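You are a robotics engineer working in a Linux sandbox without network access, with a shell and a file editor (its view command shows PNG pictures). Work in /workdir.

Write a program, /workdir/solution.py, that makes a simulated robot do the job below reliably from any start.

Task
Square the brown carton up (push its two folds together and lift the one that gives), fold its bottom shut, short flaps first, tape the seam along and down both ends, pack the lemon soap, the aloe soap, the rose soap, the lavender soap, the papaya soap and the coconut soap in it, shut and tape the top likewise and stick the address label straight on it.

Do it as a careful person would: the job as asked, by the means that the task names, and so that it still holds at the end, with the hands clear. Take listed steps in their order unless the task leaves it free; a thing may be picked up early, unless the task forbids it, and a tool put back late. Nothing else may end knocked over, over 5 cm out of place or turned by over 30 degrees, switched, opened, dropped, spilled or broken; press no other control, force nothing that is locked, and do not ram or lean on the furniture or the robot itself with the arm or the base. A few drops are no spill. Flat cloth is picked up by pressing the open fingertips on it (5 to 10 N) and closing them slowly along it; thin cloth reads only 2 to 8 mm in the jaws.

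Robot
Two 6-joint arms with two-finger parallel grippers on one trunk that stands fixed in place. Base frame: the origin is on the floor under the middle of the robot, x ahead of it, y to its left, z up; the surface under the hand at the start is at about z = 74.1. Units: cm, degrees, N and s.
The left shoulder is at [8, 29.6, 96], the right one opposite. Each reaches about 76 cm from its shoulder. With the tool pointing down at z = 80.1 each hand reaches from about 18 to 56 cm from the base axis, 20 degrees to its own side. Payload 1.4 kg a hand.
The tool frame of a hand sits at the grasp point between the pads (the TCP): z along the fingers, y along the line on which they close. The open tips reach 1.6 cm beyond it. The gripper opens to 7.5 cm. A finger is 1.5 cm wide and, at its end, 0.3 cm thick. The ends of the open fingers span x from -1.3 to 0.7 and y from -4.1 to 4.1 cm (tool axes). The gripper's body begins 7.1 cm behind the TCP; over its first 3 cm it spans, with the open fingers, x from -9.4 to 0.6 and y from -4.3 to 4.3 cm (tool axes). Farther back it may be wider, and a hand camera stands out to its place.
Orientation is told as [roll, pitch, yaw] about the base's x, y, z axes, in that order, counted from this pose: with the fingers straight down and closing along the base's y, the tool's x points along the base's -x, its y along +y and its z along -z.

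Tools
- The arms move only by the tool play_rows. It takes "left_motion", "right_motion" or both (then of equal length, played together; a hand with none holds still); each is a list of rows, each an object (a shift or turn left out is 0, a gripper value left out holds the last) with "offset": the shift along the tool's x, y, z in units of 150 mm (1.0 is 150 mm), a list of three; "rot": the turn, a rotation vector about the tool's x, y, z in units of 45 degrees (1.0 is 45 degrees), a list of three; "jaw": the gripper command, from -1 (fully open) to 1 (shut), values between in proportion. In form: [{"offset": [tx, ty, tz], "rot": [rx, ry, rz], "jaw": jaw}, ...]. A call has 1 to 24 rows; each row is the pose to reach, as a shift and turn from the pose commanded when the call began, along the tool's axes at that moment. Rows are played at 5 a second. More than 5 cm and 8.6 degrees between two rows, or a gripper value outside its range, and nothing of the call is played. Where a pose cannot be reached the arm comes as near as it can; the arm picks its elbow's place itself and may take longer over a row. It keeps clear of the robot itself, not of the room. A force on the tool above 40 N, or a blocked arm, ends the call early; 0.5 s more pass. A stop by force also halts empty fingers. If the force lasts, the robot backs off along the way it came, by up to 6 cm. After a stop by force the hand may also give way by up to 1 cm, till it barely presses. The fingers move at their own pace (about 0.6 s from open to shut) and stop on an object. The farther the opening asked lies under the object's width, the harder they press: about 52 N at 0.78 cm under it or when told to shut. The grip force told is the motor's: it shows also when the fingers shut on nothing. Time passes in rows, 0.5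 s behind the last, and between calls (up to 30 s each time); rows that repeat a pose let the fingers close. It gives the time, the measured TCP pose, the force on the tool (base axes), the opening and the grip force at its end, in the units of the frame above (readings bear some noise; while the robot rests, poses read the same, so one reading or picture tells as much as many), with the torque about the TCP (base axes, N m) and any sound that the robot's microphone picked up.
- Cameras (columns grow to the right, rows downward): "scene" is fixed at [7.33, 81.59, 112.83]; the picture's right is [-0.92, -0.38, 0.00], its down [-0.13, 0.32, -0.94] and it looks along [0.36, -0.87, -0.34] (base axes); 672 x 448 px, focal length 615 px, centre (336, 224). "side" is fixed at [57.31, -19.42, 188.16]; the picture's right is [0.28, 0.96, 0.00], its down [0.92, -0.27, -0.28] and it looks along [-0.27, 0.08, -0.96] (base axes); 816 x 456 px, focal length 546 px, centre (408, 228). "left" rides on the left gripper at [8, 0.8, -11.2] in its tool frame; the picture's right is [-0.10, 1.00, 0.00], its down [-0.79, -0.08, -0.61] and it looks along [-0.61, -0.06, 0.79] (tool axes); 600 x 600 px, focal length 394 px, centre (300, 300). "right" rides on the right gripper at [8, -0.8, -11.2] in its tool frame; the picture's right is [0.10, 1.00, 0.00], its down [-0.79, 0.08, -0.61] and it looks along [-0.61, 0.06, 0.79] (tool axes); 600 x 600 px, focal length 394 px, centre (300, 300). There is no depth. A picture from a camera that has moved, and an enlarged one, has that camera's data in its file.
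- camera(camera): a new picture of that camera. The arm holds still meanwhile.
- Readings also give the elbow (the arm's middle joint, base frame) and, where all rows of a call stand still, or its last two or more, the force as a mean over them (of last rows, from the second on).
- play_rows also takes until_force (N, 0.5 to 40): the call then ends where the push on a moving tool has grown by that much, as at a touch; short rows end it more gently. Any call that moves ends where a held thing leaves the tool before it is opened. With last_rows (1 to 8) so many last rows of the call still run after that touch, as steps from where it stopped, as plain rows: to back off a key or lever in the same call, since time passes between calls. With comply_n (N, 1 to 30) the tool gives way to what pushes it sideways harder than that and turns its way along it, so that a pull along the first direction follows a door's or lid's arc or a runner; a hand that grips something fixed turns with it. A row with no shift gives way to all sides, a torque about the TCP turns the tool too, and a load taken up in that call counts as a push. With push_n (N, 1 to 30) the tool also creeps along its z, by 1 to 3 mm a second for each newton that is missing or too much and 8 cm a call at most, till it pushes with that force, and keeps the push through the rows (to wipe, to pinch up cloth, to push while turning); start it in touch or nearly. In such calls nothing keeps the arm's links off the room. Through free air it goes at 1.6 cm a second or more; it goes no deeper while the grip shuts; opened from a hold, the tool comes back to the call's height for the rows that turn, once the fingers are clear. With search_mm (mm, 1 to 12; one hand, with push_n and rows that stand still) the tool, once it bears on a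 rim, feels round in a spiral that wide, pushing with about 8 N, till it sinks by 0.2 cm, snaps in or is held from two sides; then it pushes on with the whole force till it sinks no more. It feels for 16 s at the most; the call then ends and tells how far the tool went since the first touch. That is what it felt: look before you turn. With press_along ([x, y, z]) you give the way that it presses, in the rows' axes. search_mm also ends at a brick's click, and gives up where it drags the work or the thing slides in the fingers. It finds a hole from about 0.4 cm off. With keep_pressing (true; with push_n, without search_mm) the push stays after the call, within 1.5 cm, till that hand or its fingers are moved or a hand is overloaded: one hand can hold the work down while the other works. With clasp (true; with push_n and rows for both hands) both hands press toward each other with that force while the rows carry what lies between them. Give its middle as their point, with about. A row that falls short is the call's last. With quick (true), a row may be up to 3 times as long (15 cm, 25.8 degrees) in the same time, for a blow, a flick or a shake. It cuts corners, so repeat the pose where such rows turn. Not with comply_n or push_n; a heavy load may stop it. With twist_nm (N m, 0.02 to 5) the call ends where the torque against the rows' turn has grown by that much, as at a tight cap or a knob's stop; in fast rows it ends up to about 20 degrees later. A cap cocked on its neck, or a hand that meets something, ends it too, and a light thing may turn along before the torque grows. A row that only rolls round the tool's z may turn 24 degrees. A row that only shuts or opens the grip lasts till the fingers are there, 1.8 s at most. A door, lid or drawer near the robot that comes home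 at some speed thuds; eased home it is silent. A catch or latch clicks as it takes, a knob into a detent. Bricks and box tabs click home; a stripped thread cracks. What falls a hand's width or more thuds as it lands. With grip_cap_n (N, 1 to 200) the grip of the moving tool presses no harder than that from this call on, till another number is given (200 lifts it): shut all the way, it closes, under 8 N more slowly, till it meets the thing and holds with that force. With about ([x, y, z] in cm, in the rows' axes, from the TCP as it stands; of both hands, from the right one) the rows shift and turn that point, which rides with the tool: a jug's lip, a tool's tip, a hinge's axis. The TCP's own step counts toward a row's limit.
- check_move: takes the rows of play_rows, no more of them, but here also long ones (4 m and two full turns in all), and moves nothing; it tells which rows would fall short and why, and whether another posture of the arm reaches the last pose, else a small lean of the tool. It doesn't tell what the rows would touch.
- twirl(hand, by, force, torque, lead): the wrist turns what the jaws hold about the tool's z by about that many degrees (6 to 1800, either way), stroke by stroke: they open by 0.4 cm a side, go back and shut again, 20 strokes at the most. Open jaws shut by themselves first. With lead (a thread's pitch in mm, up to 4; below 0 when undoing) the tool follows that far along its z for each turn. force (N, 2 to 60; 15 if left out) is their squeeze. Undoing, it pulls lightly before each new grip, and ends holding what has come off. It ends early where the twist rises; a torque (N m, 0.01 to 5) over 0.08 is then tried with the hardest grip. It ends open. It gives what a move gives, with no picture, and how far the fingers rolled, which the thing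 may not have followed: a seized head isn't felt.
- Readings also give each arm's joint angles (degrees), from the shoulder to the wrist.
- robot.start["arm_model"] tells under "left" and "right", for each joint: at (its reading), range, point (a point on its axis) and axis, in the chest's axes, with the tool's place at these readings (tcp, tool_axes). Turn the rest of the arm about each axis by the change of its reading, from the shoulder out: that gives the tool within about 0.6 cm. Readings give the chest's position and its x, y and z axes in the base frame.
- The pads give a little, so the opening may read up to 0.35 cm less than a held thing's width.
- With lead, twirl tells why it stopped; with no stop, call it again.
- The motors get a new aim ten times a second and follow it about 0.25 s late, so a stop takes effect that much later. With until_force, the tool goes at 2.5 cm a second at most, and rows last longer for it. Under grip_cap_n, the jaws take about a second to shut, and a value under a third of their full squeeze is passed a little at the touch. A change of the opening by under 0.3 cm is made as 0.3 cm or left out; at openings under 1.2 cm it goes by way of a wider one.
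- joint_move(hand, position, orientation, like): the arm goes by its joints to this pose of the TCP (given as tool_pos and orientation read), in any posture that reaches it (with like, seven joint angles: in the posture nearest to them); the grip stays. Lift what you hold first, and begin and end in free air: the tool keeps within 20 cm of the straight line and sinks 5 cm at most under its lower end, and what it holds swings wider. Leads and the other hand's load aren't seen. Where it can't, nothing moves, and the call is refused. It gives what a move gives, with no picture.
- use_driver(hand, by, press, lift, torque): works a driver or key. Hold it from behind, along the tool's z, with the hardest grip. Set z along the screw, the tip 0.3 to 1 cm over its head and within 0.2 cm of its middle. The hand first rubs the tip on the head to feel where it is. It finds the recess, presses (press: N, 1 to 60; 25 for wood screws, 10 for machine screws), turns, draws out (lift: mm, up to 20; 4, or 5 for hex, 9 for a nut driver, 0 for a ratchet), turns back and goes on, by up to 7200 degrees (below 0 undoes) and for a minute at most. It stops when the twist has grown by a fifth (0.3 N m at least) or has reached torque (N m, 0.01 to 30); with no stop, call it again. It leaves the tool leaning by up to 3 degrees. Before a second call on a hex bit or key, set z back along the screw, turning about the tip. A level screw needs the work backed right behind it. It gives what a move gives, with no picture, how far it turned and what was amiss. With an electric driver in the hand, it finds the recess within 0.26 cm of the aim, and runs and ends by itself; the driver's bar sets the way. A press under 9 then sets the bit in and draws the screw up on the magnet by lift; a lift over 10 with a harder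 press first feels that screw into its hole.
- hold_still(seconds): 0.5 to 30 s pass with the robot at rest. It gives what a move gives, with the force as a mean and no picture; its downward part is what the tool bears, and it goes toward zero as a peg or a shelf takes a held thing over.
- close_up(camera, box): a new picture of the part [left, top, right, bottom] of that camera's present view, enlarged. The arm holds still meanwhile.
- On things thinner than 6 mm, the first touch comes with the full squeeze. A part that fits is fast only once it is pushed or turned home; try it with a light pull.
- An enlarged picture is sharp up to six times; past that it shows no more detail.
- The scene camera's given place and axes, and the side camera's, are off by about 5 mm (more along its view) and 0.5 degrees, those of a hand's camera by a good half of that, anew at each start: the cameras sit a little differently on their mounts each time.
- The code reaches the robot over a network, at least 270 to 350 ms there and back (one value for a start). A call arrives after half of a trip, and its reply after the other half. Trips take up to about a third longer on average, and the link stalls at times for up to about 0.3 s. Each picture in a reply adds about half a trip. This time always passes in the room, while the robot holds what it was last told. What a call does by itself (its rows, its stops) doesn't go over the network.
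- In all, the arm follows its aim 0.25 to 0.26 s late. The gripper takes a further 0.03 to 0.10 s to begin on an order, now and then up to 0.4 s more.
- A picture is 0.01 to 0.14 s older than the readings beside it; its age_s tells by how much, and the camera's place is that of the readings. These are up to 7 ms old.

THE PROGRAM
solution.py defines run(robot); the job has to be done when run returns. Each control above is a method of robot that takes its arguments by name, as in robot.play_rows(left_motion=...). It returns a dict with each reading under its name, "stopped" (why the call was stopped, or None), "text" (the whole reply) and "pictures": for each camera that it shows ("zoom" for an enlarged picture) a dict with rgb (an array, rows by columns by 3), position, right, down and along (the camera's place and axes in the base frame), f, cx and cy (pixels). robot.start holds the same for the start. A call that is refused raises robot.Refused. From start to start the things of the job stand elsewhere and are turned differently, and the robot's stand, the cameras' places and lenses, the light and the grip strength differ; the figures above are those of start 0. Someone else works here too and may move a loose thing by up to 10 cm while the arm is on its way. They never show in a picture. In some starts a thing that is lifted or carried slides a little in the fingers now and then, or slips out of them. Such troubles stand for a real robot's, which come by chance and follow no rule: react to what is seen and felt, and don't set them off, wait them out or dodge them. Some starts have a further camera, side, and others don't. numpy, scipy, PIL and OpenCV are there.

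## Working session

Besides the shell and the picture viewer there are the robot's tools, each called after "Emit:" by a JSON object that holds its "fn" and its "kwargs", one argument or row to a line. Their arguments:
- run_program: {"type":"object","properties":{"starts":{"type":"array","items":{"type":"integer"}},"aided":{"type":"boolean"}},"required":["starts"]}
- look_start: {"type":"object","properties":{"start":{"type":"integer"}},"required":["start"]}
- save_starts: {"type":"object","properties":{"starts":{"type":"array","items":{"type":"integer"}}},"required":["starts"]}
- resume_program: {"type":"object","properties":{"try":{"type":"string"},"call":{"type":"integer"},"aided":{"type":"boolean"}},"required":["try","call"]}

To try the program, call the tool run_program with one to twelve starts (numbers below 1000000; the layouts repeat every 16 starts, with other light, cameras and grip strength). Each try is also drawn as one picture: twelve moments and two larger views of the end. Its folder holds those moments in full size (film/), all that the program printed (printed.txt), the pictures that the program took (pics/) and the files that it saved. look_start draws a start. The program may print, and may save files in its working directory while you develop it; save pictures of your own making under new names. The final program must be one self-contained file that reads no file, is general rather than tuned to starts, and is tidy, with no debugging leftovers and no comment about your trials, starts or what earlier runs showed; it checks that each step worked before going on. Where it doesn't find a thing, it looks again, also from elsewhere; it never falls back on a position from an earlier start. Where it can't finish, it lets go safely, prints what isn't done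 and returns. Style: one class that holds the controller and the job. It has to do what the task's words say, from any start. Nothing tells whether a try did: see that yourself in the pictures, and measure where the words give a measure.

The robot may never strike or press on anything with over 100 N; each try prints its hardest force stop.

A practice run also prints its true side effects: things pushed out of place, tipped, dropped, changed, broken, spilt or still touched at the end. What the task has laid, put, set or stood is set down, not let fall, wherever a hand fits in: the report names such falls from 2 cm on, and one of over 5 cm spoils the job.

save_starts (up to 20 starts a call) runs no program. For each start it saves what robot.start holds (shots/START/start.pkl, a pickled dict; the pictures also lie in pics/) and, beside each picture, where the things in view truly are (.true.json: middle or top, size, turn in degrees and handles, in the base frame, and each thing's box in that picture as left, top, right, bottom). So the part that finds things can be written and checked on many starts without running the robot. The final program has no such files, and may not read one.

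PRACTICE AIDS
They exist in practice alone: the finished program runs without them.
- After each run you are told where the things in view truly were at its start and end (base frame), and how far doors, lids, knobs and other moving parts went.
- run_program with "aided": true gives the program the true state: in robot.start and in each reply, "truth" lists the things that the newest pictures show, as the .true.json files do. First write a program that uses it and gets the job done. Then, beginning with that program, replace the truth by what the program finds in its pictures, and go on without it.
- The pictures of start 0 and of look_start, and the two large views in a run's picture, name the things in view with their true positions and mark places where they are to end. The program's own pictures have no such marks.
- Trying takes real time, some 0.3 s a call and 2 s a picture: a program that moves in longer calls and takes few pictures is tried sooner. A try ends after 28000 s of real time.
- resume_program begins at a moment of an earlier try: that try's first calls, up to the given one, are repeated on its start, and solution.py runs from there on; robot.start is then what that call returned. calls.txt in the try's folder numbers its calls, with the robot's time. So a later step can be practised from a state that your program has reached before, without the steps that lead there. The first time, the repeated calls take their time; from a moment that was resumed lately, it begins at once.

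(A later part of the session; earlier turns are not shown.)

```bash
cd /workdir && cat src/c_things.py src/d_sight.py
```

```text
# The things. The carton's frame lies in its middle: x along the long walls, z toward the top.

LENGTH, WIDTH, HALF_HEIGHT, FLAP, BOARD = 22.0, 16.0, 5.1, 8.0, 0.36
FRONT, LEFT, BACK, RIGHT = range(4)
LONG, SHORT = (BACK, FRONT), (RIGHT, LEFT)
BOTTOM, TOP = range(2)
ROBOT_BLOCKS = [block(pose(), (-10, 17.5), (-44, 44), (0, 87)), block(pose(), (-2.5, 0.5), (-2, 2), (85, 200)),
                *(block(shift(6, y), (-5, 6), (-5.5, 5.5), (85, 102.5)) for y in (-30, 30))]


def wall_frame(wall, shear=90):
    """A frame in the middle of a wall's inner face: x along it, y into the carton."""
    x, y, yaw = ((WIDTH / 2 * cosd(shear), -WIDTH / 2 * sind(shear), 0), (LENGTH / 2, 0, 180 - shear))[wall % 2]
    return turn(z=180 * (wall // 2)) @ shift(x, y) @ turn(z=yaw)


def flap_frame(wall, end, angle, shear=90):
    """A frame on a flap's crease: x along it, y toward the flap's inner side, z to its free edge."""
    crease = HALF_HEIGHT - BOARD * (wall % 2)
    return wall_frame(wall, shear) @ turn(y=180 * (end == BOTTOM)) @ shift(z=crease) @ turn(x=-angle)


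def half_span(wall):
    return (LENGTH, WIDTH)[wall % 2] / 2


def pinch(along, lean, flip):
    """A tool pose on a flap's free edge, in the flap's frame."""
    return shift(along, -BOARD / 2, FLAP - 2) @ turn(y=180 + lean) @ turn(z=180 * (flip > 0))


def lying(ground, shear):
    """The carton's pose when its front wall lies on a frame's origin, with the top flaps toward that frame's x."""
    return ground @ pose((0, 0, BOARD), np.c_[Y, Z, X]) @ inverse(wall_frame(FRONT, shear))


def carton_blocks(carton, shear, flaps):
    """The walls by their number, and the flaps by end and wall."""
    blocks = {}
    for wall in range(4):
        half = half_span(wall)
        blocks[wall] = block(carton @ wall_frame(wall, shear), (-half, half), (-BOARD, 0), (-HALF_HEIGHT, HALF_HEIGHT))
        for end in (BOTTOM, TOP):
            frame = carton @ flap_frame(wall, end, flaps[end][wall], shear)
            blocks[end, wall] = block(frame, (BOARD - half, half - BOARD), (-BOARD, 0), (0, FLAP))
    return blocks


# The gun's frame lies in its handle: x toward the roller, z up as it lies on its side.

ROLL, ROLLER, ROLLER_RADIUS, HANDLE_WIDTH, GUN_WEIGHT = vec(12.5, 2.5, 0), vec(23.3, -3.25, 0), 1.25, 2.2, 4.3
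GUN_BALLS = np.array([[*ROLL + 3 * vec(cosd(angle), sind(angle), 0), 3] for angle in range(0, 360, 60)]
                     + [[-4.5, 0, 0, 1.8], [5, 0, 0, 1.8], [19, -1.5, 0, 2.5], [22.8, -2.6, -1.5, 1.4], [22.8, -2.6, 1.5, 1.4]])


def gun_grasp(lean):
    return shift(2.2, 0, -0.3) @ turn(y=180 - lean)


TAPING_GRASP = gun_grasp(6) @ turn(z=180)

# The roller's track: its place along the seam and above it, the handle's slope, and its force along and up.

END = LENGTH / 2 + BOARD + ROLLER_RADIUS
ONSET = [(-END - 2, -5, 110, 0, 0), (-END, -5, 110, 2, 0), (-END, -5, 110, 7, 0), (-END, -2.5, 110, 7, 1)]
OVER_THE_EDGE = [(-END + 0.4, -1, 102, 3, 2), (-END + 0.5, 1, 96, 1, 2), (-END + 2.3, 1.3, 90, 1, 0.5)]
ONTO_THE_SEAM = [(-END + 3, 1.25, 84, 0.5, -6), (-END + 5.2, 1.25, 74, 0.5, -6), (-END + 8, 1.25, 65, 0.5, -6)]
ALONG_THE_SEAM = [(0, 1.25, 55, 1, -6), (5, 1.25, 47, 1.5, -6), (END - 2.5, 1.25, 42, 1, -6), (END - 1.2, 1.25, 40, 1, -3)]
PAST_THE_EDGE = [(END + 0.6, 0.3, 40, 0.5, -0.5), (END + 0.5, -1.5, 40, 0, -1)]
DOWN_THE_END = [(END, -1.8, 40, -7, -1), (END, -4.1, 40, -7, -2)]
CUTS = [(END + 0.7, -3.5, 60, -force, 0) for force in (7, 10, 13, 16, 20)]
LIFT_OFF = [(END + 3, -4, 62, 0, 0), (END + 3, 7, 70, 0, 0)]


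def gun_shape(gun):
    """The handle, the core of the roll and the roller."""
    return [block(gun, (-6, 6.8), (-1.1, 1.1), (-1.6, 1.6)), block(gun @ pose(ROLL), (-3.8, 3.8), (-3.8, 3.8), (-2.4, 2.4)),
            block(gun @ pose(ROLLER), (-1, 1), (-1, 1), (-2.6, 2.6))]


def roller_shape(gun):
    """The outline of the tape round the roller, seen from the side that it rolls on."""
    return [block(gun @ pose(ROLLER) @ turn(x=90), (-1.05, 1.55), (-2.4, 2.4), (-0.1, 0))]


def gun_blocks(gun):
    return [block(gun, (-6, 7), (-1.1, 1.1), (-3, 1.6)), block(gun, (7, 24.5), (-4.5, 8), (-3, 3))]


# The frames of the other things lie in their upper faces, that of the leaflet at its foot.

SOAPS = ("lemon", "aloe", "rose", "lavender", "papaya", "coconut")
SOAP_BALLS, SOAP_WEIGHT = np.array([[-1.8, 0, -1.5, 2.8], [1.8, 0, -1.5, 2.8]]), 1.0
LABEL_HALF = vec(5.7, 3.8, 0.05)
HANGING_LABEL = np.array([[-1, 0, -1.7, 4], [2.5, 0, -3.7, 4.5]])


def label_grip(along, up, pitch, aside):
    """The tool's pose, in the label's frame, as it holds the label's near end, and moved on from there."""
    return shift(along + 1.5 - LABEL_HALF[0], 0, up) @ turn(y=90 + pitch) @ turn(z=90) @ turn(y=-aside) @ pose(-TIP)


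def soap_shape(top, width, roll):
    """A bar that is rolled by about 90 degrees lies on a narrow side."""
    flat = np.abs(sind(roll)) < 0.7
    half = vec(0.772 * width, np.where(flat, 0.5, 0.31) * width, np.where(flat, 0.31, 0.5) * width)
    return [(top @ shift(z=-half[..., 2]), half)]


def board_shape(top, length, width):
    return [(top @ shift(z=-0.6), vec(length, width, 1.2) / 2)]


def label_shape(label):
    return [(label @ shift(z=-LABEL_HALF[2]), LABEL_HALF)]


def leaflet_shape(foot):
    return [block(foot @ turn(y=-60), (0, 30.1), (-21, 21), (-0.2, 0))]


def table_shape(edge):
    return [block(edge, (0, 60), (-48, 48), (-2, 0))]


def feeder_blocks(label):
    return [block(label, (-3.5, 8.6), (-5.9, 5.9), (-8.6, 0)), *label_shape(label)]


BULK = {"gun": gun_blocks, "label": feeder_blocks, "table edge": lambda edge: []}
# Pictures. A view has the camera's name, rgb, colour cast, frame (x right, y down), f, centre and the map "free".

def told_frame(picture):
    axes = np.c_[picture["right"], picture["down"], picture["along"]]
    return pose(picture["position"], Rotation.from_matrix(axes).as_matrix())


def project(view, points):
    local = (np.asarray(points) - place(view.frame)) @ view.frame[:3, :3]
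    depth = local[..., 2:]
    return np.where(depth > 1, local[..., :2] / np.maximum(depth, 1) * view.f + view.centre, -1e4)


def rays(view, pixels):
    """Directions in the camera's axes."""
    return unit(vec(*np.moveaxis(pixels - view.centre, -1, 0), view.f))


def pick(image, pixels, *layers):
    """The image's values at these pixels; beyond it, those of its rim."""
    columns, rows = np.moveaxis(np.rint(pixels).astype(int), -1, 0)
    return image[(np.clip(rows, 0, image.shape[0] - 1), np.clip(columns, 0, image.shape[1] - 1), *layers)]


def first_hit(eye, points, blocks):
    """The share of the way from the eye to each point at which a block is met."""
    points = np.swapaxes(points - eye, -1, -2).astype(np.float32)
    nearest = np.full(points.shape[:-2] + points.shape[-1:], 999, np.float32)
    for middle, half in blocks:
        back = np.swapaxes(middle[..., :3, :3], -1, -2).astype(np.float32)
        pace = 1 / (back @ points + np.float32(1e-9))
        level = back @ (place(middle) - eye).astype(np.float32)[..., None] * pace
        margin = np.abs((half - 0.04).astype(np.float32)[..., None] * pace)
        enter, leave = (level - margin).max(-2), (level + margin).min(-2)
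        nearest = np.where((enter < leave) & (enter > 0), np.minimum(enter, nearest), nearest)
    return nearest


def free_range(view, blocks, balls=np.zeros((0, 4)), hulls=()):
    """How far each pixel sees before it meets a block or a ball; zero in the hulls of some sets of points."""
    height, width = view.rgb.shape[:2]
    eye = place(view.frame)
    sights = rays(view, vec(*np.meshgrid(np.arange(2, width, 4), np.arange(2, height, 4)))) @ view.frame[:3, :3].T
    passing = sights @ (balls[:, :3] - eye).T
    met = (passing > 0) & (norm(balls[:, :3] - eye)**2 - passing**2 < balls[:, 3]**2)
    free = np.minimum(np.where(met, passing, 999).min(-1, initial=999), first_hit(eye, eye + sights, blocks))
    free = cv2.resize(free.astype(np.float32), (width, height), interpolation=cv2.INTER_NEAREST)
    for points in hulls:
        cv2.fillConvexPoly(free, cv2.convexHull(project(view, points).astype(np.int32)), 0)
    free[[0, -1]] = free[:, [0, -1]] = 0
    return cv2.erode(free, np.ones((11, 11)))


def hidden_by(view, blocks):
    return SimpleNamespace(**{**vars(view), "free": np.minimum(view.free, free_range(view, blocks) + 2)})


def gripper_hulls(opening):
    finger = np.array([(x, opening / 2 + y, z) for back, thick, z in ((-1.3, 0.4, 1.7), (-9.4, 3.1, -7))
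                       for x in (back, 0.7) for y in (0, thick)])
    return finger, finger * vec(1, -1, 1), vec(*np.meshgrid((-10, 0.8), (-9, 9), (-6.1, -11))).reshape(8, 3)


def match_features(views):
    """Spots that show in two views: the views' numbers and the rays to them."""
    sift, features, matches = cv2.SIFT_create(1500, contrastThreshold=0.01), [], []
    for index, view in enumerate(views):
        grey = cv2.cvtColor(view.rgb, cv2.COLOR_RGB2GRAY)
        grey = cv2.convertScaleAbs(grey, alpha=240 / max(np.percentile(grey, 99), 60))
        spots, looks = sift.detectAndCompute(grey, (view.free > 200).astype(np.uint8))
        if len(spots) > 20:
            features.append((index, rays(view, np.array([spot.pt for spot in spots])), unit(np.sqrt(looks))))
    for (i, rays_i, looks_i), (j, rays_j, looks_j) in combinations(features, 2):
        unlike = 1 - looks_i @ looks_j.T
        best, second = np.partition(unlike, 1, axis=1)[:, :2].T
        partner = unlike.argmin(1)
        good = (best < 0.62 * second) & (unlike.argmin(0)[partner] == np.arange(len(partner)))
        if good.sum() >= 8 and apart(views[i].told, views[j].told)[0] > 1:
            matches += [(i, j, a, b) for a, b in zip(rays_i[good], rays_j[partner[good]])]
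    return [np.array(column) for column in zip(*matches)]


def true_frame(view, errors):
    frame = view.told @ nudge(errors)
    return true_tool(view.camera, view.tool, errors) @ inverse(view.tool) @ frame if view.camera in SIDE else frame


def adjust(views):
    """Finds the cameras' errors under which the rays to matching spots meet, and sets the views' frames.

    Gives the errors by camera, the places of the spots, and how many of them bear out each camera.
    """
    first, second, first_rays, second_rays = match_features(views)
    cameras = sorted({view.camera for view in views})
    sizes = np.r_[np.concatenate([ERROR_SIZES * (1 if camera in SIDE else 1.5) for camera in cameras]),
                  np.tile(JOINT_PLAY, len(views))]
    spread = np.zeros((len(views), 18, len(sizes)))
    for index, view in enumerate(views):
        spread[index] = np.eye(18, len(sizes), 18 * cameras.index(view.camera))
        spread[index, 6:12] += np.eye(6, len(sizes), 18 * len(cameras) + 6 * index)

    def sights(frames, others):
        return (apply(frames[first], first_rays) - place(frames[first]), place(frames[first]),
                apply(others[second], second_rays) - place(others[second]), place(others[second]))

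    def misses(frames, others):
        a, start, b, other_start = sights(frames, others)
        line = unit(other_start - start)
        return 400 * (np.cross(a, b) * line).sum(-1) / (np.hypot(norm(np.cross(a, line)), norm(np.cross(b, line))) + 1e-9)

    values, rows = np.zeros(len(sizes)), np.arange(len(first))
    for pixels in (30, 20, 12, 8, 5, 3, 2, 1.5, 1, 1, 0.8, 0.8, 0.8):
        *nudged, frames = np.stack([true_frame(view, errors + 1e-3 * np.eye(19, 18))
                                    for view, errors in zip(views, spread @ values)], 1)
        miss, slopes = misses(frames, frames), np.zeros((len(first), len(views), 18))
        for index, moved in enumerate(nudged):
            slopes[rows, first, index] = (misses(moved, frames) - miss) / 1e-3
            slopes[rows, second, index] = (misses(frames, moved) - miss) / 1e-3
        slopes = slopes.reshape(len(first), -1) @ spread.reshape(-1, len(sizes))
        weighted = slopes.T / (pixels + miss**2 / pixels)**2
        values -= np.linalg.solve(weighted @ slopes + np.diag(sizes**-2), weighted @ miss + values / sizes**2)
    for view, frame in zip(views, frames):
        view.frame = frame
    a, start, b, other_start = sights(frames, frames)
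    across = np.cross(a, b)
    depth = (np.cross(other_start - start, b) * across).sum(-1) / (norm(across)**2 + 1e-12)
    good = (np.abs(miss) < 0.8) & (depth > 10) & (depth < 250 * norm(across))
    names = np.array([view.camera for view in views])
    support = {camera: (names[np.r_[first[good], second[good]]] == camera).sum() for camera in cameras}
    return dict(zip(cameras, values[:18 * len(cameras)].reshape(-1, 18))), (start + depth[:, None] * a)[good], support


# Finding things. A shape is a list of blocks. Its marks are points in a block's own measure, -1 to 1 each way:
# (block, point, axis, weight) on an edge that runs along that axis, or (block, point, colour, weight) on a face.

COLOURS = {  # hue, saturation and brightness, each from and to
    "lemon": (40, 72, 30, 110, 55, 110), "aloe": (80, 150, 18, 110, 35, 110), "rose": (-48, 6, 12, 50, 55, 110),
    "lavender": (238, 297, 11, 110, 42, 110), "papaya": (18, 42, 42, 110, 58, 110), "coconut": (-99, 399, -9, 19, 60, 110),
    "paper": (-99, 399, -9, 21, 58, 110), "red": (-16, 14, 42, 110, 30, 110), "tape": (19, 40, 53, 110, 20, 110),
    "dark": (-99, 399, -9, 30, -9, 46), "card": (18, 48, 20, 110, 12, 110)}


def colour_map(view, colour):
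    """From 0 to 1, how well each pixel has this colour."""
    if colour not in view.maps:
        hue, saturation, value = cv2.split(cv2.cvtColor(
            (cv2.GaussianBlur(view.rgb, (0, 0), 1) / view.cast / 255).astype(np.float32), cv2.COLOR_RGB2HSV))
        channels = (hue + 60) % 360 - 60, 100 * saturation, 100 * np.minimum(value, 1)
        view.maps[colour] = np.prod([np.clip(0.5 + np.minimum(channel - low, high - channel) / 8, 0, 1) for channel, (low, high)
                                     in zip(channels, np.reshape(COLOURS[colour], (3, 2)))], 0).astype(np.float16)
    return view.maps[colour]


def edge_map(view):
    """For each of twelve directions, the distance in half pixels to the nearest straight edge that runs so."""
    if "edges" not in view.maps:
        light, *tints = cv2.split(cv2.cvtColor(view.rgb.astype(np.float32) / 255, cv2.COLOR_RGB2Lab))
        channels = [light * 2.55] + [128 + 3 * (cv2.GaussianBlur(tint, (0, 0), 1) - 10) for tint in tints]
        detector = cv2.createLineSegmentDetector(scale=0.7, quant=0.8)
        found = [detector.detect(np.clip(channel, 0, 255).astype(np.uint8))[0] for channel in channels]
        lines = np.concatenate([np.zeros((0, 2, 2))] + [part.reshape(-1, 2, 2) for part in found if part is not None])
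        runs = lines[:, 1] - lines[:, 0]
        layers = []
        for direction in range(0, 180, 15):
            chosen = (np.abs(wrap(atan2d(runs[:, 1], runs[:, 0]) - direction, 180)) < 13) & (norm(runs) > 14)
            drawing = cv2.polylines(np.ones(light.shape, np.uint8), list(np.rint(lines[chosen]).astype(np.int32)), False, 0)
            layers.append(np.minimum(2 * np.minimum(cv2.distanceTransform(drawing, cv2.DIST_L2, 3), 200), 255).astype(np.uint8))
        view.maps["edges"] = np.stack(layers, -1)
    return view.maps["edges"]


def best_views(views, centre, reach, count=7):
    """The views of hand cameras that together show a level square best, and those of the fixed cameras."""
    points = centre + vec(*np.meshgrid(*[np.linspace(-reach, reach, 7)] * 2), 0).reshape(-1, 3)
    cover = np.array([(pick(view.free, project(view, points)) > norm(points - place(view.frame)))
                      * unit(place(view.frame) - points)[:, 2] * (view.camera in SIDE) for view in views])
    chosen, need = [view for view in views if view.camera not in SIDE], np.ones(len(points))
    for _ in range(min(count, len(views) - len(chosen))):
        index = np.argmax(cover @ need)
        chosen.append(views[index])
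        need, cover[index] = need * (1 - 0.6 * cover[index]), -1
    return chosen


def line_marks(index, start, end, count, weight=1.0, colour=None):
    """Marks spread along a line: an edge, or a stripe of a colour."""
    kind = colour or int(np.argmax(np.abs(np.subtract(end, start))))
    return [(index, mix(vec(*start), vec(*end), (step + 0.5) / count), kind, weight) for step in range(count)]


def agreement(views, blocks, marks, blur):
    """For a stack of shapes and each mark: in how many views it can be seen, and in how many it is borne out."""
    index, spots, kinds, _ = map(list, zip(*marks))
    frames = np.stack(np.broadcast_arrays(*[middle @ pose(axes=half[..., None] * np.eye(3)) for middle, half in blocks]), -3)
    points = apply(frames[..., index, :, :], np.array(spots))
    edges = [number for number, kind in enumerate(kinds) if kind not in COLOURS]
    runs = unit(np.swapaxes(frames, -1, -2)[..., :3][..., [index[n] for n in edges], [kinds[n] for n in edges], :])
    seen, borne = 0.0, 0.0
    for view in views:
        eye, pixels = place(view.frame), project(view, points)
        distance = norm(points - eye)
        shown = (pick(view.free, pixels) > distance).astype(float)
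        if not shown.any():
            continue
        shown *= first_hit(eye, points, blocks) > 1
        proof = np.zeros(shown.shape)
        for colour in COLOURS.keys() & set(kinds):
            chosen = [kind == colour for kind in kinds]
            proof[..., chosen] = pick(colour_map(view, colour), pixels[..., chosen, :])
        if edges:
            size = distance[..., edges] / view.f
            run = project(view, points[..., edges, :] + 0.1 * runs) - pixels[..., edges, :]
            layer = np.rint(atan2d(run[..., 1], run[..., 0]) / 15).astype(int) % 12
            proof[..., edges] = 1 / (1 + (pick(edge_map(view), pixels[..., edges, :], layer) / 2 / (blur / size + 0.5))**2)
            shown[..., edges] *= np.minimum(10 * norm(run) * size, 1)
        seen, borne = seen + shown, borne + shown * proof
    return seen + np.zeros(points.shape[:-1]), borne + np.zeros(points.shape[:-1])


def fit(views, shape, marks, guess, spans):
    """The values, within spans of a guess, for which a shape agrees best with the views, and the share of it borne out.

    The first four values are x, y, z and yaw.
    """
    guess = np.array(guess, float)
    low, high, tries = guess - spans, guess + spans, int(np.clip(spans[0] * spans[1] * spans[3] / 3, 600, 20000))
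    weights = np.array([mark[3] for mark in marks])

    def scores(trials, blur):
        parts = np.array_split(trials.reshape(-1, len(low)), 1 + trials.size // len(low) * len(marks) // 60000)
        seen, borne = np.concatenate([np.array(agreement(views, shape(*part.T), marks, blur)) @ weights for part in parts], 1)
        merit = (borne - 0.3 * seen) / (seen + weights.sum())
        return merit.reshape(trials.shape[:-1]) - (((trials - guess) / (high - low + 1e-9))**2).sum(-1) / 200

    trials = mix(guess, RANDOM.uniform(low, high, (tries, len(low))), np.linspace(0, 3, tries)[:, None])
    best = trials[np.argsort(-scores(trials, 1.2))]
    for blur, keep in zip(np.geomspace(1.2, 0.15, 26), np.geomspace(16, 1, 26).astype(int)):
        parents = best[:keep, None]
        size = (len(parents), 160 // keep, len(low))
        steps = RANDOM.normal(size=size) * (high - low) * blur / 12 * RANDOM.lognormal(0, 1, size[:2])[..., None]
        trials = parents + steps * (RANDOM.random(size) < 0.5)
        trials = np.clip(np.where(RANDOM.random(size) < 0.3 / len(low), RANDOM.uniform(low, high, size), trials), low, high)
        trials[:, 0] = parents[:, 0]
        rated = scores(trials, blur)
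        best = trials[np.arange(len(trials)), rated.argmax(1)][np.argsort(-rated.max(1))]
    seen, borne = agreement(views, shape(*best[0]), marks, 0.3)
    return best[0], borne @ weights / max(seen @ weights, 0.3 * weights.sum())


def carton_marks(flaps):
    """The free edges of long flaps don't show once they are shut."""
    marks = []
    for index, name in enumerate(carton_blocks(pose(), 90, np.zeros((2, 4)))):
        for side in (-1, 1):
            marks += line_marks(index, (-1, side, 0), (1, side, 0), 2, 0.5, "card")
            if name in range(4):
                marks += line_marks(index, (side, -1, -1), (side, -1, 1), 3, 0.7)
                marks += line_marks(index, (-1, -1, side), (1, -1, side), 4, 0.7)
            else:
                marks += line_marks(index, (-1, side, 1), (1, side, 1), 4 * (name[1] in SHORT or flaps[name] < 85), 0.8)
                marks += [(index, vec(side, face, up), 2, 0.6) for face, up in ((1, -0.7), (-1, -0.2), (1, 0.3), (-1, 0.8))]
    return marks


def rim_marks(index, along, across, weight=1.0):
    """The four edges of a block's upper face."""
    return [mark for side in (-1, 1) for mark in line_marks(index, (-1, side, 1), (1, side, 1), along, weight)
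            + line_marks(index, (side, -1, 1), (side, 1, 1), across, weight)]


def soap_marks(name):
    marks = rim_marks(0, 4, 3)
    for side in (-1, 1):
        marks += line_marks(0, (0.48 * side, -1, 1), (0.48 * side, 1, 1), 3, 0.2 if name == "coconut" else 1)
        marks += line_marks(0, (0.75 * side, -1, 1), (0.75 * side, 1, 1), 3, 2, name)
        marks += line_marks(0, (0.39 * side, -1, 1), (0.39 * side, 1, 1), 3, 0.7, "paper")
    return marks


def paper_marks():
    return rim_marks(0, 6, 5) + [mark for side in (-0.93, 0.93) for mark in line_marks(0, (-1, side, 1), (1, side, 1), 5, 1, "paper")]


def gun_marks():
    marks = rim_marks(0, 5, 1, 0.6) + line_marks(2, (0, -0.5, 1), (0, 0.5, 1), 2, 1, "dark")
    for side in (-0.6, 0.6):
        marks += line_marks(0, (-1, side, 1), (1, side, 1), 6, 1, "red")
    for radius, colour in ((0.4, "red"), (0.83, "red"), (1.08, "tape"), (1.33, "tape")):
        marks += [(1, vec(radius * cosd(angle), radius * sind(angle), 1), colour, 0.6) for angle in range(0, 360, 45)]
    return marks


def roller_marks():
    return rim_marks(0, 3, 4) + [(0, vec(x, y, 1), "tape", 1) for x in (-0.75, 0, 0.75) for y in (-0.85, -0.3, 0.3, 0.85)]


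MODELS = {"label": (label_shape, paper_marks()), "leaflet": (leaflet_shape, paper_marks()), "gun": (gun_shape, gun_marks()),
          "soap board": (board_shape, rim_marks(0, 8, 8)), "tool board": (board_shape, rim_marks(0, 8, 8)),
          "table edge": (table_shape, line_marks(0, (-1, -1, 1), (-1, 1, 1), 30)),
          **{name: (soap_shape, soap_marks(name)) for name in SOAPS}}
```

```bash
cd /workdir && cat src/e_control.py src/f_look.py
```

```text
class Packer:
    """The controller and the job."""

    def __init__(self, robot):
        self.robot, self.troubles = robot, (RuntimeError, robot.Refused)
        self.fixed = {name: picture for name, picture in robot.start["pictures"].items() if name not in SIDE}
        self.errors = {camera: np.zeros(18) for camera in (*SIDE, *self.fixed)}
        self.reading, self.at, self.force, self.width = {}, {}, {}, {}
        self.read(robot.start)
        self.command, self.aim, self.astray = dict(self.reading), dict(self.at), set(SIDE)
        self.mount = {hand: inverse(self.reading[hand]) @ told_frame(robot.start["pictures"][hand]) for hand in SIDE}
        self.opening = {hand: WIDE_OPEN for hand in SIDE}
        self.load = {hand: NO_LOAD for hand in SIDE}
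        self.heard, self.table = "", 74.5
        self.carton, self.doubts, self.shear, self.flaps = None, [], 2.0, np.zeros((2, 4))
        self.found, self.furniture, self.strays = {}, {}, set()
        self.taped, self.packed, self.labelled = [], [], False
        self.tries, self.upset = Counter(), False

    # Talking to the robot. Readings and commands are as the motors have them; "at" and "aim" are the true poses.

    def call(self, name, **arguments):
        reply = getattr(self.robot, name)(**arguments)
        self.read(reply)
        self.heard += " ".join(re.findall("heard:.*", reply["text"]))
        return reply

    def read(self, reply):
        for hand in SIDE:
            if hand + "_tool_pos" in reply:
                axes = Rotation.from_euler("xyz", reply[hand + "_orientation"], degrees=True).as_matrix()
                self.reading[hand] = pose(reply[hand + "_tool_pos"], axes) @ DOWNWARD
                self.at[hand] = true_tool(hand, self.reading[hand], self.errors[hand])
                self.force[hand] = np.array(reply.get(hand + "_mean force", reply[hand + "_ft_force"]))
                self.width[hand] = reply[hand + "_gripper_width"]

    def play(self, paths):
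        """Plays one pose a row for each hand. Goes on where a row falls just a little short."""
        commands = {}
        for hand, path in paths.items():
            if arm_joints(hand, np.array(path))[1].min() < -10:
                raise RuntimeError(f"the {hand} arm can't reach that far")
            bearing = pressing(hand, np.array(path), self.load[hand].weight * Z, self.load[hand].centre)
            commands[hand] = np.r_[[self.command[hand]], told_tool(hand, bearing, self.errors[hand])]
        commands, lacking = in_rows(commands, 4.8, 8.3), 0.0
        while any(map(len, commands.values())):
            motions = {}
            for hand, rows in commands.items():
                steps = inverse(self.command[hand]) @ rows[:24]
                jaw = 1 - 2 * self.opening[hand] / WIDE_OPEN
                motions[hand + "_motion"] = [{"offset": offset.tolist(), "rot": rot.tolist(), "jaw": float(jaw)}
                                             for offset, rot in zip(place(steps) / 15, rotvec(steps) / 45)]
            reply, played = self.call("play_rows", **motions), 24
            for row, distance, angle in re.findall(r"row (\d+):[^)]*?short by ([\d.]+) cm and ([\d.]+)", reply["text"]):
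                played, lacking = int(row), lacking + float(distance) + float(angle) / 4
                self.astray.update(paths)
            for hand, rows in commands.items():
                self.command[hand], commands[hand] = self.reading[hand] if reply["stopped"] else rows[:played][-1], rows[played:]
            if reply["stopped"] or lacking > 2:
                self.astray.update(paths)
                raise RuntimeError(reply["stopped"] or "a pose is out of reach")
        self.aim.update({hand: path[-1] for hand, path in paths.items()})
        if any(self.lost(hand) for hand in paths):
            raise RuntimeError("a thing has slipped out of the fingers")

    def move(self, ways, step=2.5, bend=6.0, rest=0):
        """Goes in straight lines through the poses given for each hand, by so many cm and degrees a row."""
        paths = in_rows({hand: np.r_[[self.aim[hand]], np.reshape(way, (-1, 4, 4))] for hand, way in ways.items()}, step, bend)
        self.play({hand: [*path] + [path[-1]] * rest for hand, path in paths.items()})

    def settle(self, goals, within=0.25, most=3.0, tries=3):
        """Makes up for the arms' softness: aims beyond the goals, by so many cm at most, till the hands are there."""
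        for _ in range(tries):
            aims = {}
            for hand, goal in goals.items():
                distance, angle = apart(goal, self.at[hand])
                if distance > within or angle > 6 * within:
                    wanted, got, aimed = arm_joints(hand, np.array([goal, self.at[hand], self.aim[hand]]))[0]
                    beyond = arm_chain(hand, aimed + wanted - got)[0]
                    aims[hand] = blend(goal, beyond, min(1.0, most / max(apart(goal, beyond)[0], 0.01)))
            if aims:
                self.move(aims, step=1.0)

    def lag(self, goals):
        return max(apart(goal, self.at[hand])[0] for hand, goal in goals.items())

    def steer(self, ways, aims=None, step=1.5, within=0.35, most=2.0):
        """Goes exactly through poses, settling at each. Aims, if given, allow for the forces that are expected there."""
        aims, slack = aims or ways, dict.fromkeys(ways, pose())
        for index in range(min(map(len, ways.values()))):
            self.move({hand: slack[hand] @ way[index] for hand, way in aims.items()}, step=step)
            self.settle({hand: way[index] for hand, way in ways.items()}, within, most, 2)
            if self.lag({hand: way[index] for hand, way in ways.items()}) > within + most / 2:
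                raise RuntimeError("something holds the hand up")
            slack = {hand: blend(way[index], self.aim[hand], 0.7) @ inverse(way[index]) for hand, way in aims.items()}

    def anchor(self, hand):
        """Rows count from the commanded pose. This sets it anew, in free air, once it is in doubt."""
        if hand in self.astray:
            tool = self.reading[hand]
            angles = Rotation.from_matrix((tool @ DOWNWARD)[:3, :3]).as_euler("xyz", degrees=True)
            try:
                self.call("joint_move", hand=hand, position=place(tool).tolist(), orientation=angles.tolist())
            except self.robot.Refused:
                return
            self.command[hand], self.aim[hand] = tool, self.at[hand]
            self.astray.remove(hand)

    def grip(self, hand, opening):
        self.opening[hand] = opening
        self.play({hand: [self.aim[hand]] * 5})
        return self.width[hand]

    def holds(self, hand, width):
        return width - min(0.9, 0.7 * width) < self.width[hand] < width + 0.6

    def lost(self, hand):
        return self.width[hand] < self.load[hand].width - 0.9

    def resisted(self, hand, direction):
        """About how hard the fingertips push that way, as the arm's bending shows."""
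        give = apply(pressing(hand, self.at[hand], direction), TIP) - apply(self.at[hand], TIP)
        return (apply(self.aim[hand], TIP) - apply(self.at[hand], TIP)) @ give / (give @ give)

    def wait(self, seconds):
        self.call("hold_still", seconds=seconds)

    # Carrying

    def take_up(self, hand, name, grasp, balls, weight):
        """Notes that a hand now carries a thing, which these balls cover. The grasp is the tool's pose in the thing's frame."""
        centres = apply(inverse(grasp), balls[:, :3])
        self.load[hand] = SimpleNamespace(name=name, grasp=grasp, width=self.width[hand], balls=np.c_[centres, balls[:, 3]],
                                          weight=weight, centre=np.average(centres, 0, balls[:, 3]**3))

    def lifted(self, hand, tool):
        """Poses over these, and a little nearer where the arm is stretched."""
        out = (place(tool) - vec(6, 30 * SIDE[hand], 0)) * vec(1, 1, 0)
        return pose(7.5 * Z - np.interp(norm(out), (45, 55), (0, 2))[..., None] * unit(out)) @ tool

    def pick_up(self, hand, name, grasp, width, balls, weight):
        self.travel(hand, self.lifted(hand, self.frame(name) @ grasp), np.clip(width + 2, 5.5, WIDE_OPEN))
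        self.strays.add(name)
        self.check_thing(name, hand)
        tool = self.frame(name) @ grasp
        self.steer({hand: shift(z=vec(3, 1.2)) @ tool})
        self.move({hand: shift(z=place(tool)[2] - place(self.at[hand])[2]) @ self.aim[hand]}, step=0.6)
        if self.lag({hand: tool}) > 1.2:
            raise RuntimeError(f"the fingers don't get down round the {name}")
        self.grip(hand, 0)
        if not self.holds(hand, width):
            raise RuntimeError(f"the fingers missed the {name}")
        self.take_up(hand, name, shift(z=place(self.at[hand])[2] - place(tool)[2]) @ grasp, balls, weight)
        self.strays.remove(name)
        del self.furniture[name]
        self.move({hand: shift(z=2.5) @ tool}, step=1.0)

    def set_down(self, hand, frame):
        """Lowers what a hand carries from close above to its place, lets go and withdraws."""
        load = self.load[hand]
        tool = frame @ load.grasp
        self.move({hand: shift(z=2.5) @ tool}, bend=5)
        self.settle({hand: shift(z=2.5) @ tool}, tries=1)
        self.move({hand: shift(z=-2.7) @ self.aim[hand]}, step=0.7)
        self.load[hand] = NO_LOAD
        self.note(load.name, (*place(frame), heading(frame), *self.found[load.name][4:]))
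        self.move({hand: tool}, rest=1)
        self.grip(hand, np.clip(load.width + 2, 5.5, WIDE_OPEN))
        self.move({hand: self.lifted(hand, tool)})
        self.check_thing(load.name, hand, 99)

    def carry_to(self, hand, frame):
        self.travel(hand, shift(z=4) @ self.lifted(hand, frame @ self.load[hand].grasp))
        self.set_down(hand, frame)

    # Keeping clear

    def room(self, *but):
        """The blocks of all that stands about, besides the carton and the table."""
        return ROBOT_BLOCKS + [part for name, parts in self.furniture.items() if name not in but for part in parts]

    def panels(self, *but):
        return [part for carton in (self.carton, *self.doubts) if carton is not None
                for name, part in carton_blocks(carton, self.shear, self.flaps).items() if name not in but]

    def top(self):
        return block(pose(), (0, 150), (-150, 150), (self.table - 30, self.table))

    def rest(self, hand):
        """Where a hand is out of the way."""
        return fingertip((30, 32 * SIDE[hand], 100), 20, 0, 0)

    def balls(self, hand, tool=None):
        joints = arm_joints(hand, self.at[hand] if tool is None else tool)[0]
        return arm_balls(hand, joints, self.opening[hand], self.load[hand].balls)

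    def risk(self, hand, tools, blocks, touched=(), other=None, clear=2.0):
        """How near each of some ways comes to joint stops, to blocks and to the other arm.

        The fingertips may meet the touched blocks. The other hand stays, unless its way is given.
        """
        margin = arm_joints(hand, tools)[1]
        centres, radii, depths = self.balls(hand, tools)
        gaps = block_gaps(centres, blocks) - radii
        hit = np.clip(0.2 - gaps.min(-1), 0, 0.5)
        lack = np.maximum(clear - gaps, np.minimum(clear, depths / 3 - 1.2) + radii - block_gaps(centres, touched))
        theirs, their_radii, _ = self.balls(OTHER[hand], other)
        squares = ((centres**2).sum(-1)[..., None] + (theirs**2).sum(-1)[..., None, :]
                   - 2 * centres @ np.swapaxes(theirs, -1, -2))
        between = (np.sqrt(np.abs(squares).astype(np.float32)) - their_radii.astype(np.float32)).min(-1)
        lack = np.maximum(np.maximum(lack, clear + 1 + radii - between), 0)
        short = np.maximum(12 - margin, 0)
        return (lack.max(-1)**2 + (lack**2).sum(-1) / 8 + 15 * hit + (short / 5)**2 + 50 * (margin < 2)).sum(-1)

    def travel(self, hand, goal, opening=None):
        """Takes a hand through free air to a pose, round whatever is in the way."""
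        blocks = self.room() + self.panels() + [self.top()]
        self.opening[hand] = self.opening[hand] if opening is None else opening
        self.anchor(hand)
        start, end = arm_joints(hand, np.array([self.aim[hand], goal]))[0]

        def way(detour, count):
            share = np.linspace(0, 1, count)[:, None]
            joints = (mix(start, end, share) + np.sin(np.pi * share) * vec(*detour[:6])
                      + np.sin(2 * np.pi * share) * vec(*detour[6:]))
            low, high = np.minimum(start, end), np.maximum(start, end)
            limits = np.minimum(JOINT_RANGE[:, 0] + [4, 4, 30, 4, 8, 4], low), np.maximum(JOINT_RANGE[:, 1] - 8, high)
            return arm_chain(hand, np.clip(joints, *limits))[0]

        def cost(*detour):
            tools = way(detour, 22)
            length = norm(np.diff(place(tools), axis=-2)).sum(-1)
            return self.risk(hand, tools[:, 1:-1], blocks, clear=3) * (length + 10) / 50 + norm(vec(*detour))[:, 0] / 15

        detour = np.zeros(12)
        if cost(*detour[:, None, None])[0] > 1.5:
            detour = search(cost, [(-size, size) for size in (30, 40, 40, 45, 30, 30, 15, 20, 20, 20, 15, 15)], 80, 9)[0]
        tools = way(detour, 300)
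        length, angle = apart(tools[:-1], tools[1:])
        rows = np.cumsum(np.maximum(length / 3.6, angle / 7.2))
        ends = np.searchsorted(rows, np.linspace(0, rows[-1], int(rows[-1]) + 2)[1:-1])
        self.play({hand: [*tools[ends + 1], goal]})

    def withdraw(self, hand):
        """Takes a hand a little up and back, off whatever it touches."""
        def tool(x, y, z, back):
            return shift(x, y, z) @ self.at[hand] @ shift(z=-back)

        def cost(*values):
            return self.risk(hand, tool(*values), self.room() + self.panels()) + (norm(vec(*values)[:, 0] - (0, 0, 3, 5)) / 2)**2

        self.move({hand: tool(*search(cost, [(-3, 3), (-3, 3), (0, 6), (0, 8)], 60, 4)[0])}, step=1.5)

    def plan_touch(self, hand, points, force, other):
        """A stance of the shut hand, as its pose with the tips at the origin, in which both tips can press down on these points."""
        self.opening[hand] = 0
        points = np.reshape(points, (-1, 3))

        def stance(lean_x, lean_y, yaw):
            return fingertip((0, 0, 0), lean_x, lean_y, outward(hand, points[0]) + yaw)

        def cost(*values):
            lopsided = stance(*values)[:, 0, 2, 1] / sind(20)
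            tools = pose(points) @ stance(*values)
            strained = np.maximum(8 - arm_joints(hand, pressing(hand, tools, force))[1].min(-1), 0)
            return (self.risk(hand, tools, self.room(), self.panels(), other) + (strained / 2)**2
                    + lopsided**2 + ((vec(*values)[:, 0] / vec(35, 35, 120))**2).sum(-1))

        values, risk = search(cost, [(-42, 42), (-42, 42), (-110, 110)], 240)
        self.log('touch', hand, values, round(risk, 1))
        return stance(*values)
    # Looking

    def see(self, camera, target=None, radius=22):
        """A new view. That of a fixed camera is enlarged round the target."""
        if camera in SIDE:
            return self.view(camera, self.call("camera", camera=camera)["pictures"][camera])
        whole = self.view(camera, self.fixed[camera])
        size = vec(*whole.rgb.shape[1::-1])
        half = size * min(0.5, whole.f * radius / norm(target - place(whole.frame)) / size[1])
        middle = np.clip(project(whole, target), half, size - half)
        box = np.r_[middle - half, middle + half].astype(int).tolist()
        return self.view(camera, self.call("close_up", camera=camera, box=box)["pictures"]["zoom"])

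    def view(self, camera, picture):
        view = SimpleNamespace(camera=camera, rgb=np.ascontiguousarray(picture["rgb"], np.uint8), f=picture["f"],
                               centre=vec(picture["cx"], picture["cy"]) - 0.5, told=told_frame(picture),
                               tool=self.reading.get(camera), cast=1.0, maps={})
        view.frame, hulls = true_frame(view, self.errors[camera]), []
        if camera in SIDE:
            grey_gripper = view.rgb[470:590, 220:380].mean((0, 1))
            view.cast = (grey_gripper / grey_gripper.mean())**0.3
            hulls = [apply(self.at[camera], points) for points in gripper_hulls(self.width[camera])]
        arms = [arm_balls(hand, arm_joints(hand, self.at[hand])[0], self.opening[hand], NO_LOAD.balls) for hand in SIDE if hand != camera]
        view.free = free_range(view, ROBOT_BLOCKS, np.concatenate([np.c_[centres, radii + 0.8] for centres, radii, _ in arms]), hulls)
        return view

    def viewpoint(self, hand, target, distance, slant):
        """A tool pose with the target in the clear part of its picture, seen from above at about this slant to +x and +y."""
        camera = pose(axes=np.c_[-Y, -X, -Z]) @ turn(x=-19) @ inverse(self.mount[hand])
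        blocks = self.room() + self.panels() + [self.top()]

        def tool(slant_x, slant_y, spin, far):
            return pose(target) @ turn(-slant_y, slant_x) @ turn(z=outward(hand, target) + spin) @ shift(z=far) @ camera

        def cost(*values):
            amiss = (vec(*values)[:, 0] - vec(*slant, 0, distance)) / vec(20, 20, 80, distance / 5)
            return self.risk(hand, tool(*values), blocks, clear=4) + (amiss**2).sum(-1)

        return tool(*search(cost, [(-60, 60), (-60, 60), (-110, 110), (0.7 * distance, 1.6 * distance)])[0])

    def survey(self):
        """Looks the table over from many postures. That also shows how far the readings are off."""
        low = min(place(tool)[2] for tool in self.at.values())
        self.furniture["unseen"] = [block(pose(), (0, 150), (-150, 150), (0, min(88, low - 6))),
                                    block(pose(), (46, 150), (-45, 45), (0, 104))]
        views = []
        self.travel("left", self.rest("left"), 0)
        for hand in ("right", "left"):
            for tool in arm_chain(hand, SURVEY_POSTURES)[0]:
                self.travel(hand, tool, 0)
                views.append(self.see(hand))
        views += [self.see(camera, vec(*target)) for camera in self.fixed for target in ((45, 25, 76), (58, -8, 82), (42, -42, 76))]
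        self.errors, _, support = adjust(views)
        if min(support[hand] for hand in SIDE) < 200:
            raise RuntimeError("the cameras show too little to go by")
        self.fixed = {camera: picture for camera, picture in self.fixed.items() if support[camera] > 25}
        for hand in SIDE:
            self.at[hand], self.aim[hand] = true_tool(hand, np.array([self.reading[hand], self.command[hand]]), self.errors[hand])
        self.log(support)
        return [view for view in views if view.camera in (*SIDE, *self.fixed)]

    def find_things(self, views):
        self.carton = lying(shift(40, 0, self.table), self.shear)
        if not self.fit_carton(best_views(views, place(self.carton), 24), (20, 22, 3, 30, 0, 0)):
            self.look_at_carton(spans=(20, 22, 3, 45, 0, 0))
        self.table = place(self.ground())[2]
        x, y, z = *place(self.carton)[:2], self.table
        self.seek("leaflet", views, (x + 24, y, z, 0), (14, 25, 0.3, 45))
        if not self.spot("table edge", views, (x - 22, y, z, 0), (8, 0, 0, 12)):
            self.note("table edge", (x - HALF_HEIGHT - FLAP, y, z, 0))  # it is hidden, but the carton lies behind it
        self.seek("label", views, (44, y - 42, z + 8.5, 0), (20, 22, 1, 35))
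        self.seek("gun", views, (32, y - 30, z + 3.9, 0), (20, 22, 0.5, 45))
        label = self.frame("label")
        self.seek("tool board", views, (*apply(label, (-1.5, 6.8, 0))[:2], z + 1.2, heading(label), 32, 26.5), (5, 5, 0, 20, 2, 2))
        for name in SOAPS:
            self.seek(name, views, (50, y + 38, z + 4.2, 0, 4.85, 0), (32, 28, 0.6, 100, 0.6, 0))
        middle = np.median([self.found[name][:2] for name in SOAPS], 0)
        self.seek("soap board", views, (*middle, z + 1.2, 0, 21, 30), (6, 6, 0, 100, 3, 4))
        del self.furniture["unseen"]

    def frame(self, name):
        return level(*self.found[name][:4])

    def note(self, name, values):
        self.found[name] = np.array(values, float)
        self.furniture[name] = BULK.get(name, MODELS[name][0])(self.frame(name), *values[4:])

    def nearer_hand(self, point):
        return "left" if point[1] > place(self.carton)[1] - 15 else "right"

    def spot(self, name, views, guess, spans):
        """Notes where a thing is, if these views show it within spans of a guess of its x, y, z, yaw and sizes."""
        shape, marks = MODELS[name]
        chosen = [hidden_by(view, self.panels()) for view in best_views(views, vec(*guess[:3]), max(spans[:2]))]
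        values, quality = fit(chosen, lambda *at: shape(level(*at[:4]), *at[4:]), marks, guess, spans)
        self.sought(name, values, quality, views)
        if shown := quality > (0.55 if "board" in name else 0.72):
            self.note(name, values)
        return shown

    def seek(self, name, views, guess, spans):
        """Spots a thing; if need be, in new views from elsewhere."""
        target, spans = vec(*guess[:3]), np.array(spans, float)
        hand, slants = self.nearer_hand(target), [(-10, 0), (-30, 25), (-30, -25)]
        while not self.spot(name, views, guess, spans):
            if not slants:
                raise RuntimeError(f"the {name} can't be found")
            self.travel(hand, self.viewpoint(hand, target, 36, slants.pop(0)))
            views, spans[:2] = views + [self.see(hand)], spans[:2] + 3

    def look_for(self, name):
        """Finds a thing anew that has been moved or has fallen. Views from several sides tell how high it lies."""
        x, y, height, *others = self.found[name]
        target = vec(x, y, self.table + 6)
        hand, views = self.nearer_hand(target), []
        for slant in ((-25, 25), (-25, -25), (-5, 0)):
            self.travel(hand, self.viewpoint(hand, target, 36, slant), 0)
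            views.append(self.see(hand))
        self.seek(name, views, (*target, *others), (18, 18, 3.5, 180, 0.05, 180)[:3 + len(others)])
        if abs(self.found[name][2] - height) < 0.6:
            self.found[name][2] = height

    def check_thing(self, name, hand, limit=1.5):
        """Makes sure, from where a hand is, that a thing still lies where it was, and notes more exactly where."""
        before, tool, values = self.frame(name), self.aim[hand], self.found[name]
        self.seek(name, [self.see(hand)], values, (12, 12, 0.1, 45, 0.1, 0)[:len(values)])
        if np.dot(apart(before, self.frame(name)), (1, 0.1)) > limit:
            raise RuntimeError(f"the {name} has moved")
        if self.aim[hand] is not tool:
            self.travel(hand, tool)

    def ground(self):
        """The frame on the table under the front wall of the carton while it lies."""
        return self.carton @ inverse(lying(pose(), self.shear))

    def lies(self):
        return abs(self.carton[2, 2]) < 0.5

    def upper(self):
        """The end of the standing carton that is up."""
        return TOP if self.carton[2, 2] > 0.5 else BOTTOM

    def fit_carton(self, views, spans):
        """Fits the carton's x, y, z, yaw, shear and upper flaps anew, within spans. Tells whether the views bear it out."""
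        def state(carton, x, y, z, yaw, shear, *angles):
            flaps, shear = self.flaps.tolist(), np.maximum(shear, 2)
            flaps[self.upper()] = angles or flaps[self.upper()]
            sheared = wall_frame(FRONT, self.shear) @ inverse(wall_frame(FRONT, shear)) if carton[2, 1] > 0.5 else pose()
            return level(x, y, z, yaw) @ pose(axes=carton) @ sheared, shear, flaps

        angles, fits = self.flaps[self.upper()] if spans[5] else (), []
        for carton in (self.carton, *self.doubts):
            values, quality = fit(views, lambda *at: list(carton_blocks(*state(carton, *at)).values()), carton_marks(self.flaps),
                                  (*place(carton), 0, self.shear, *angles), np.r_[spans[:5], [spans[5]] * len(angles)])
            fits.append((quality, state(carton, *values)))
        quality, (carton, shear, flaps) = max(fits, key=lambda pair: pair[0])
        if quality > 0.6:
            self.carton, self.doubts, self.shear, self.flaps = carton, [], shear, np.array(flaps)
        self.fitted(views, quality)
        return quality > 0.6

    def look_at_carton(self, hands=("right", "left"), spans=None):
        """Sees how the carton and its flaps stand, with these hands' cameras and the fixed ones; if need be, again from elsewhere."""
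        shearing = 0 if self.taped else 10 if self.flaps.max() > 60 else 40
        bending = 0 if self.lies() or self.upper() in self.taped else 60
        target, spans = self.bulk_middle(self.carton), spans or (12, 12, 0, 30, shearing, bending)
        for slant in ((-15, 40), (-35, 25), (0, 25)):
            for hand in hands:
                self.travel(hand, self.viewpoint(hand, target, 40, vec(*slant) * vec(1, SIDE[hand])))
            if self.fit_carton([self.see(camera, target) for camera in (*hands, *self.fixed)], spans):
                return
            spans = np.multiply(spans, 1.4)
        raise RuntimeError("the carton can't be made out")

    def glance_at_carton(self, hands):
        target = self.bulk_middle(self.carton)
        return self.fit_carton([self.see(camera, target) for camera in (*hands, *self.fixed)], (12, 12, 0, 30, 0, 0))

    def check_carton(self, hands, limit=1.5):
        """Makes sure, from where these hands are, that the carton is still where they are about to touch it."""
        before = self.carton
        if not self.glance_at_carton(hands) or np.dot(apart(before, self.carton), (1, 0.15)) > limit:
            raise RuntimeError("the carton has moved")

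    def corners(self, carton):
        signs = vec(*np.meshgrid((-1, 1), (-1, 1), (-1, 1))).reshape(8, 3)
        return np.concatenate([apply(middle, signs * half) for middle, half in carton_blocks(carton, self.shear, self.flaps).values()])

    def bulk_middle(self, carton):
        corners = self.corners(carton)
        return (corners.min(0) + corners.max(0)) / 2

    def on_table(self, centre, axes):
        """The pose in which the carton, turned so, touches the table with its bulk over a point."""
        turned = pose(axes=axes)
        return pose((*(centre[:2] - self.bulk_middle(turned)[:2]), self.table - self.corners(turned)[:, 2].min()), axes)
```

```bash
cd /workdir && cat runs/090_start100/printed.txt | head -20; grep -n "STEP\|TROUBLE" runs/090_start100/log.txt | cut -c1-140 | head -40; dmesg 2>/dev/null | tail -3; cat /sys/fs/cgroup/memory.events 2>/dev/null; cat /sys/fs/cgroup/memory.peak /sys/fs/cgroup/memory.max 2>/dev/null
```

```text
tape: the roller has left its track
drag: something holds the hand up
drag: something holds the hand up
drag: the carton has moved
drag: something holds the hand up
drag: the carton has moved
drag: something holds the hand up
drag: something holds the hand up
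drag: the carton has moved
Stopped: drag keeps failing. Not done: the bottom, the lemon soap, the aloe soap, the rose soap, the lavender soap, the papaya soap, the coconut soap, the top, the label.
46:#61 STEP open_tube
85:#100 STEP stand_up
120:#144 STEP start_flap right 3
138:#166 STEP start_flap right 1
156:#189 STEP crease (3, 1) 158 15
177:#215 STEP start_flap left 2
197:#238 STEP start_flap left 0
216:#260 STEP crease (2, 0) 90 8
239:#288 STEP shift_gun
257:#310 STEP tape 0
311:#368 TROUBLE the roller has left its track
312:#368 STEP recover
326:#385 STEP drag
334:#394 TROUBLE something holds the hand up
335:#394 STEP recover
341:#403 STEP drag
349:#412 TROUBLE something holds the hand up
350:#412 STEP recover
357:#420 STEP drag
362:#426 TROUBLE the carton has moved
363:#426 STEP recover
370:#435 STEP drag
378:#444 TROUBLE something holds the hand up
379:#444 STEP recover
385:#453 STEP drag
390:#459 TROUBLE the carton has moved
391:#459 STEP recover
398:#468 STEP drag
406:#477 TROUBLE something holds the hand up
407:#477 STEP recover
414:#486 STEP drag
422:#496 TROUBLE something holds the hand up
423:#496 STEP recover
429:#505 STEP drag
434:#511 TROUBLE the carton has moved
435:#511 STEP recover
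441:#520 STEP drag
```

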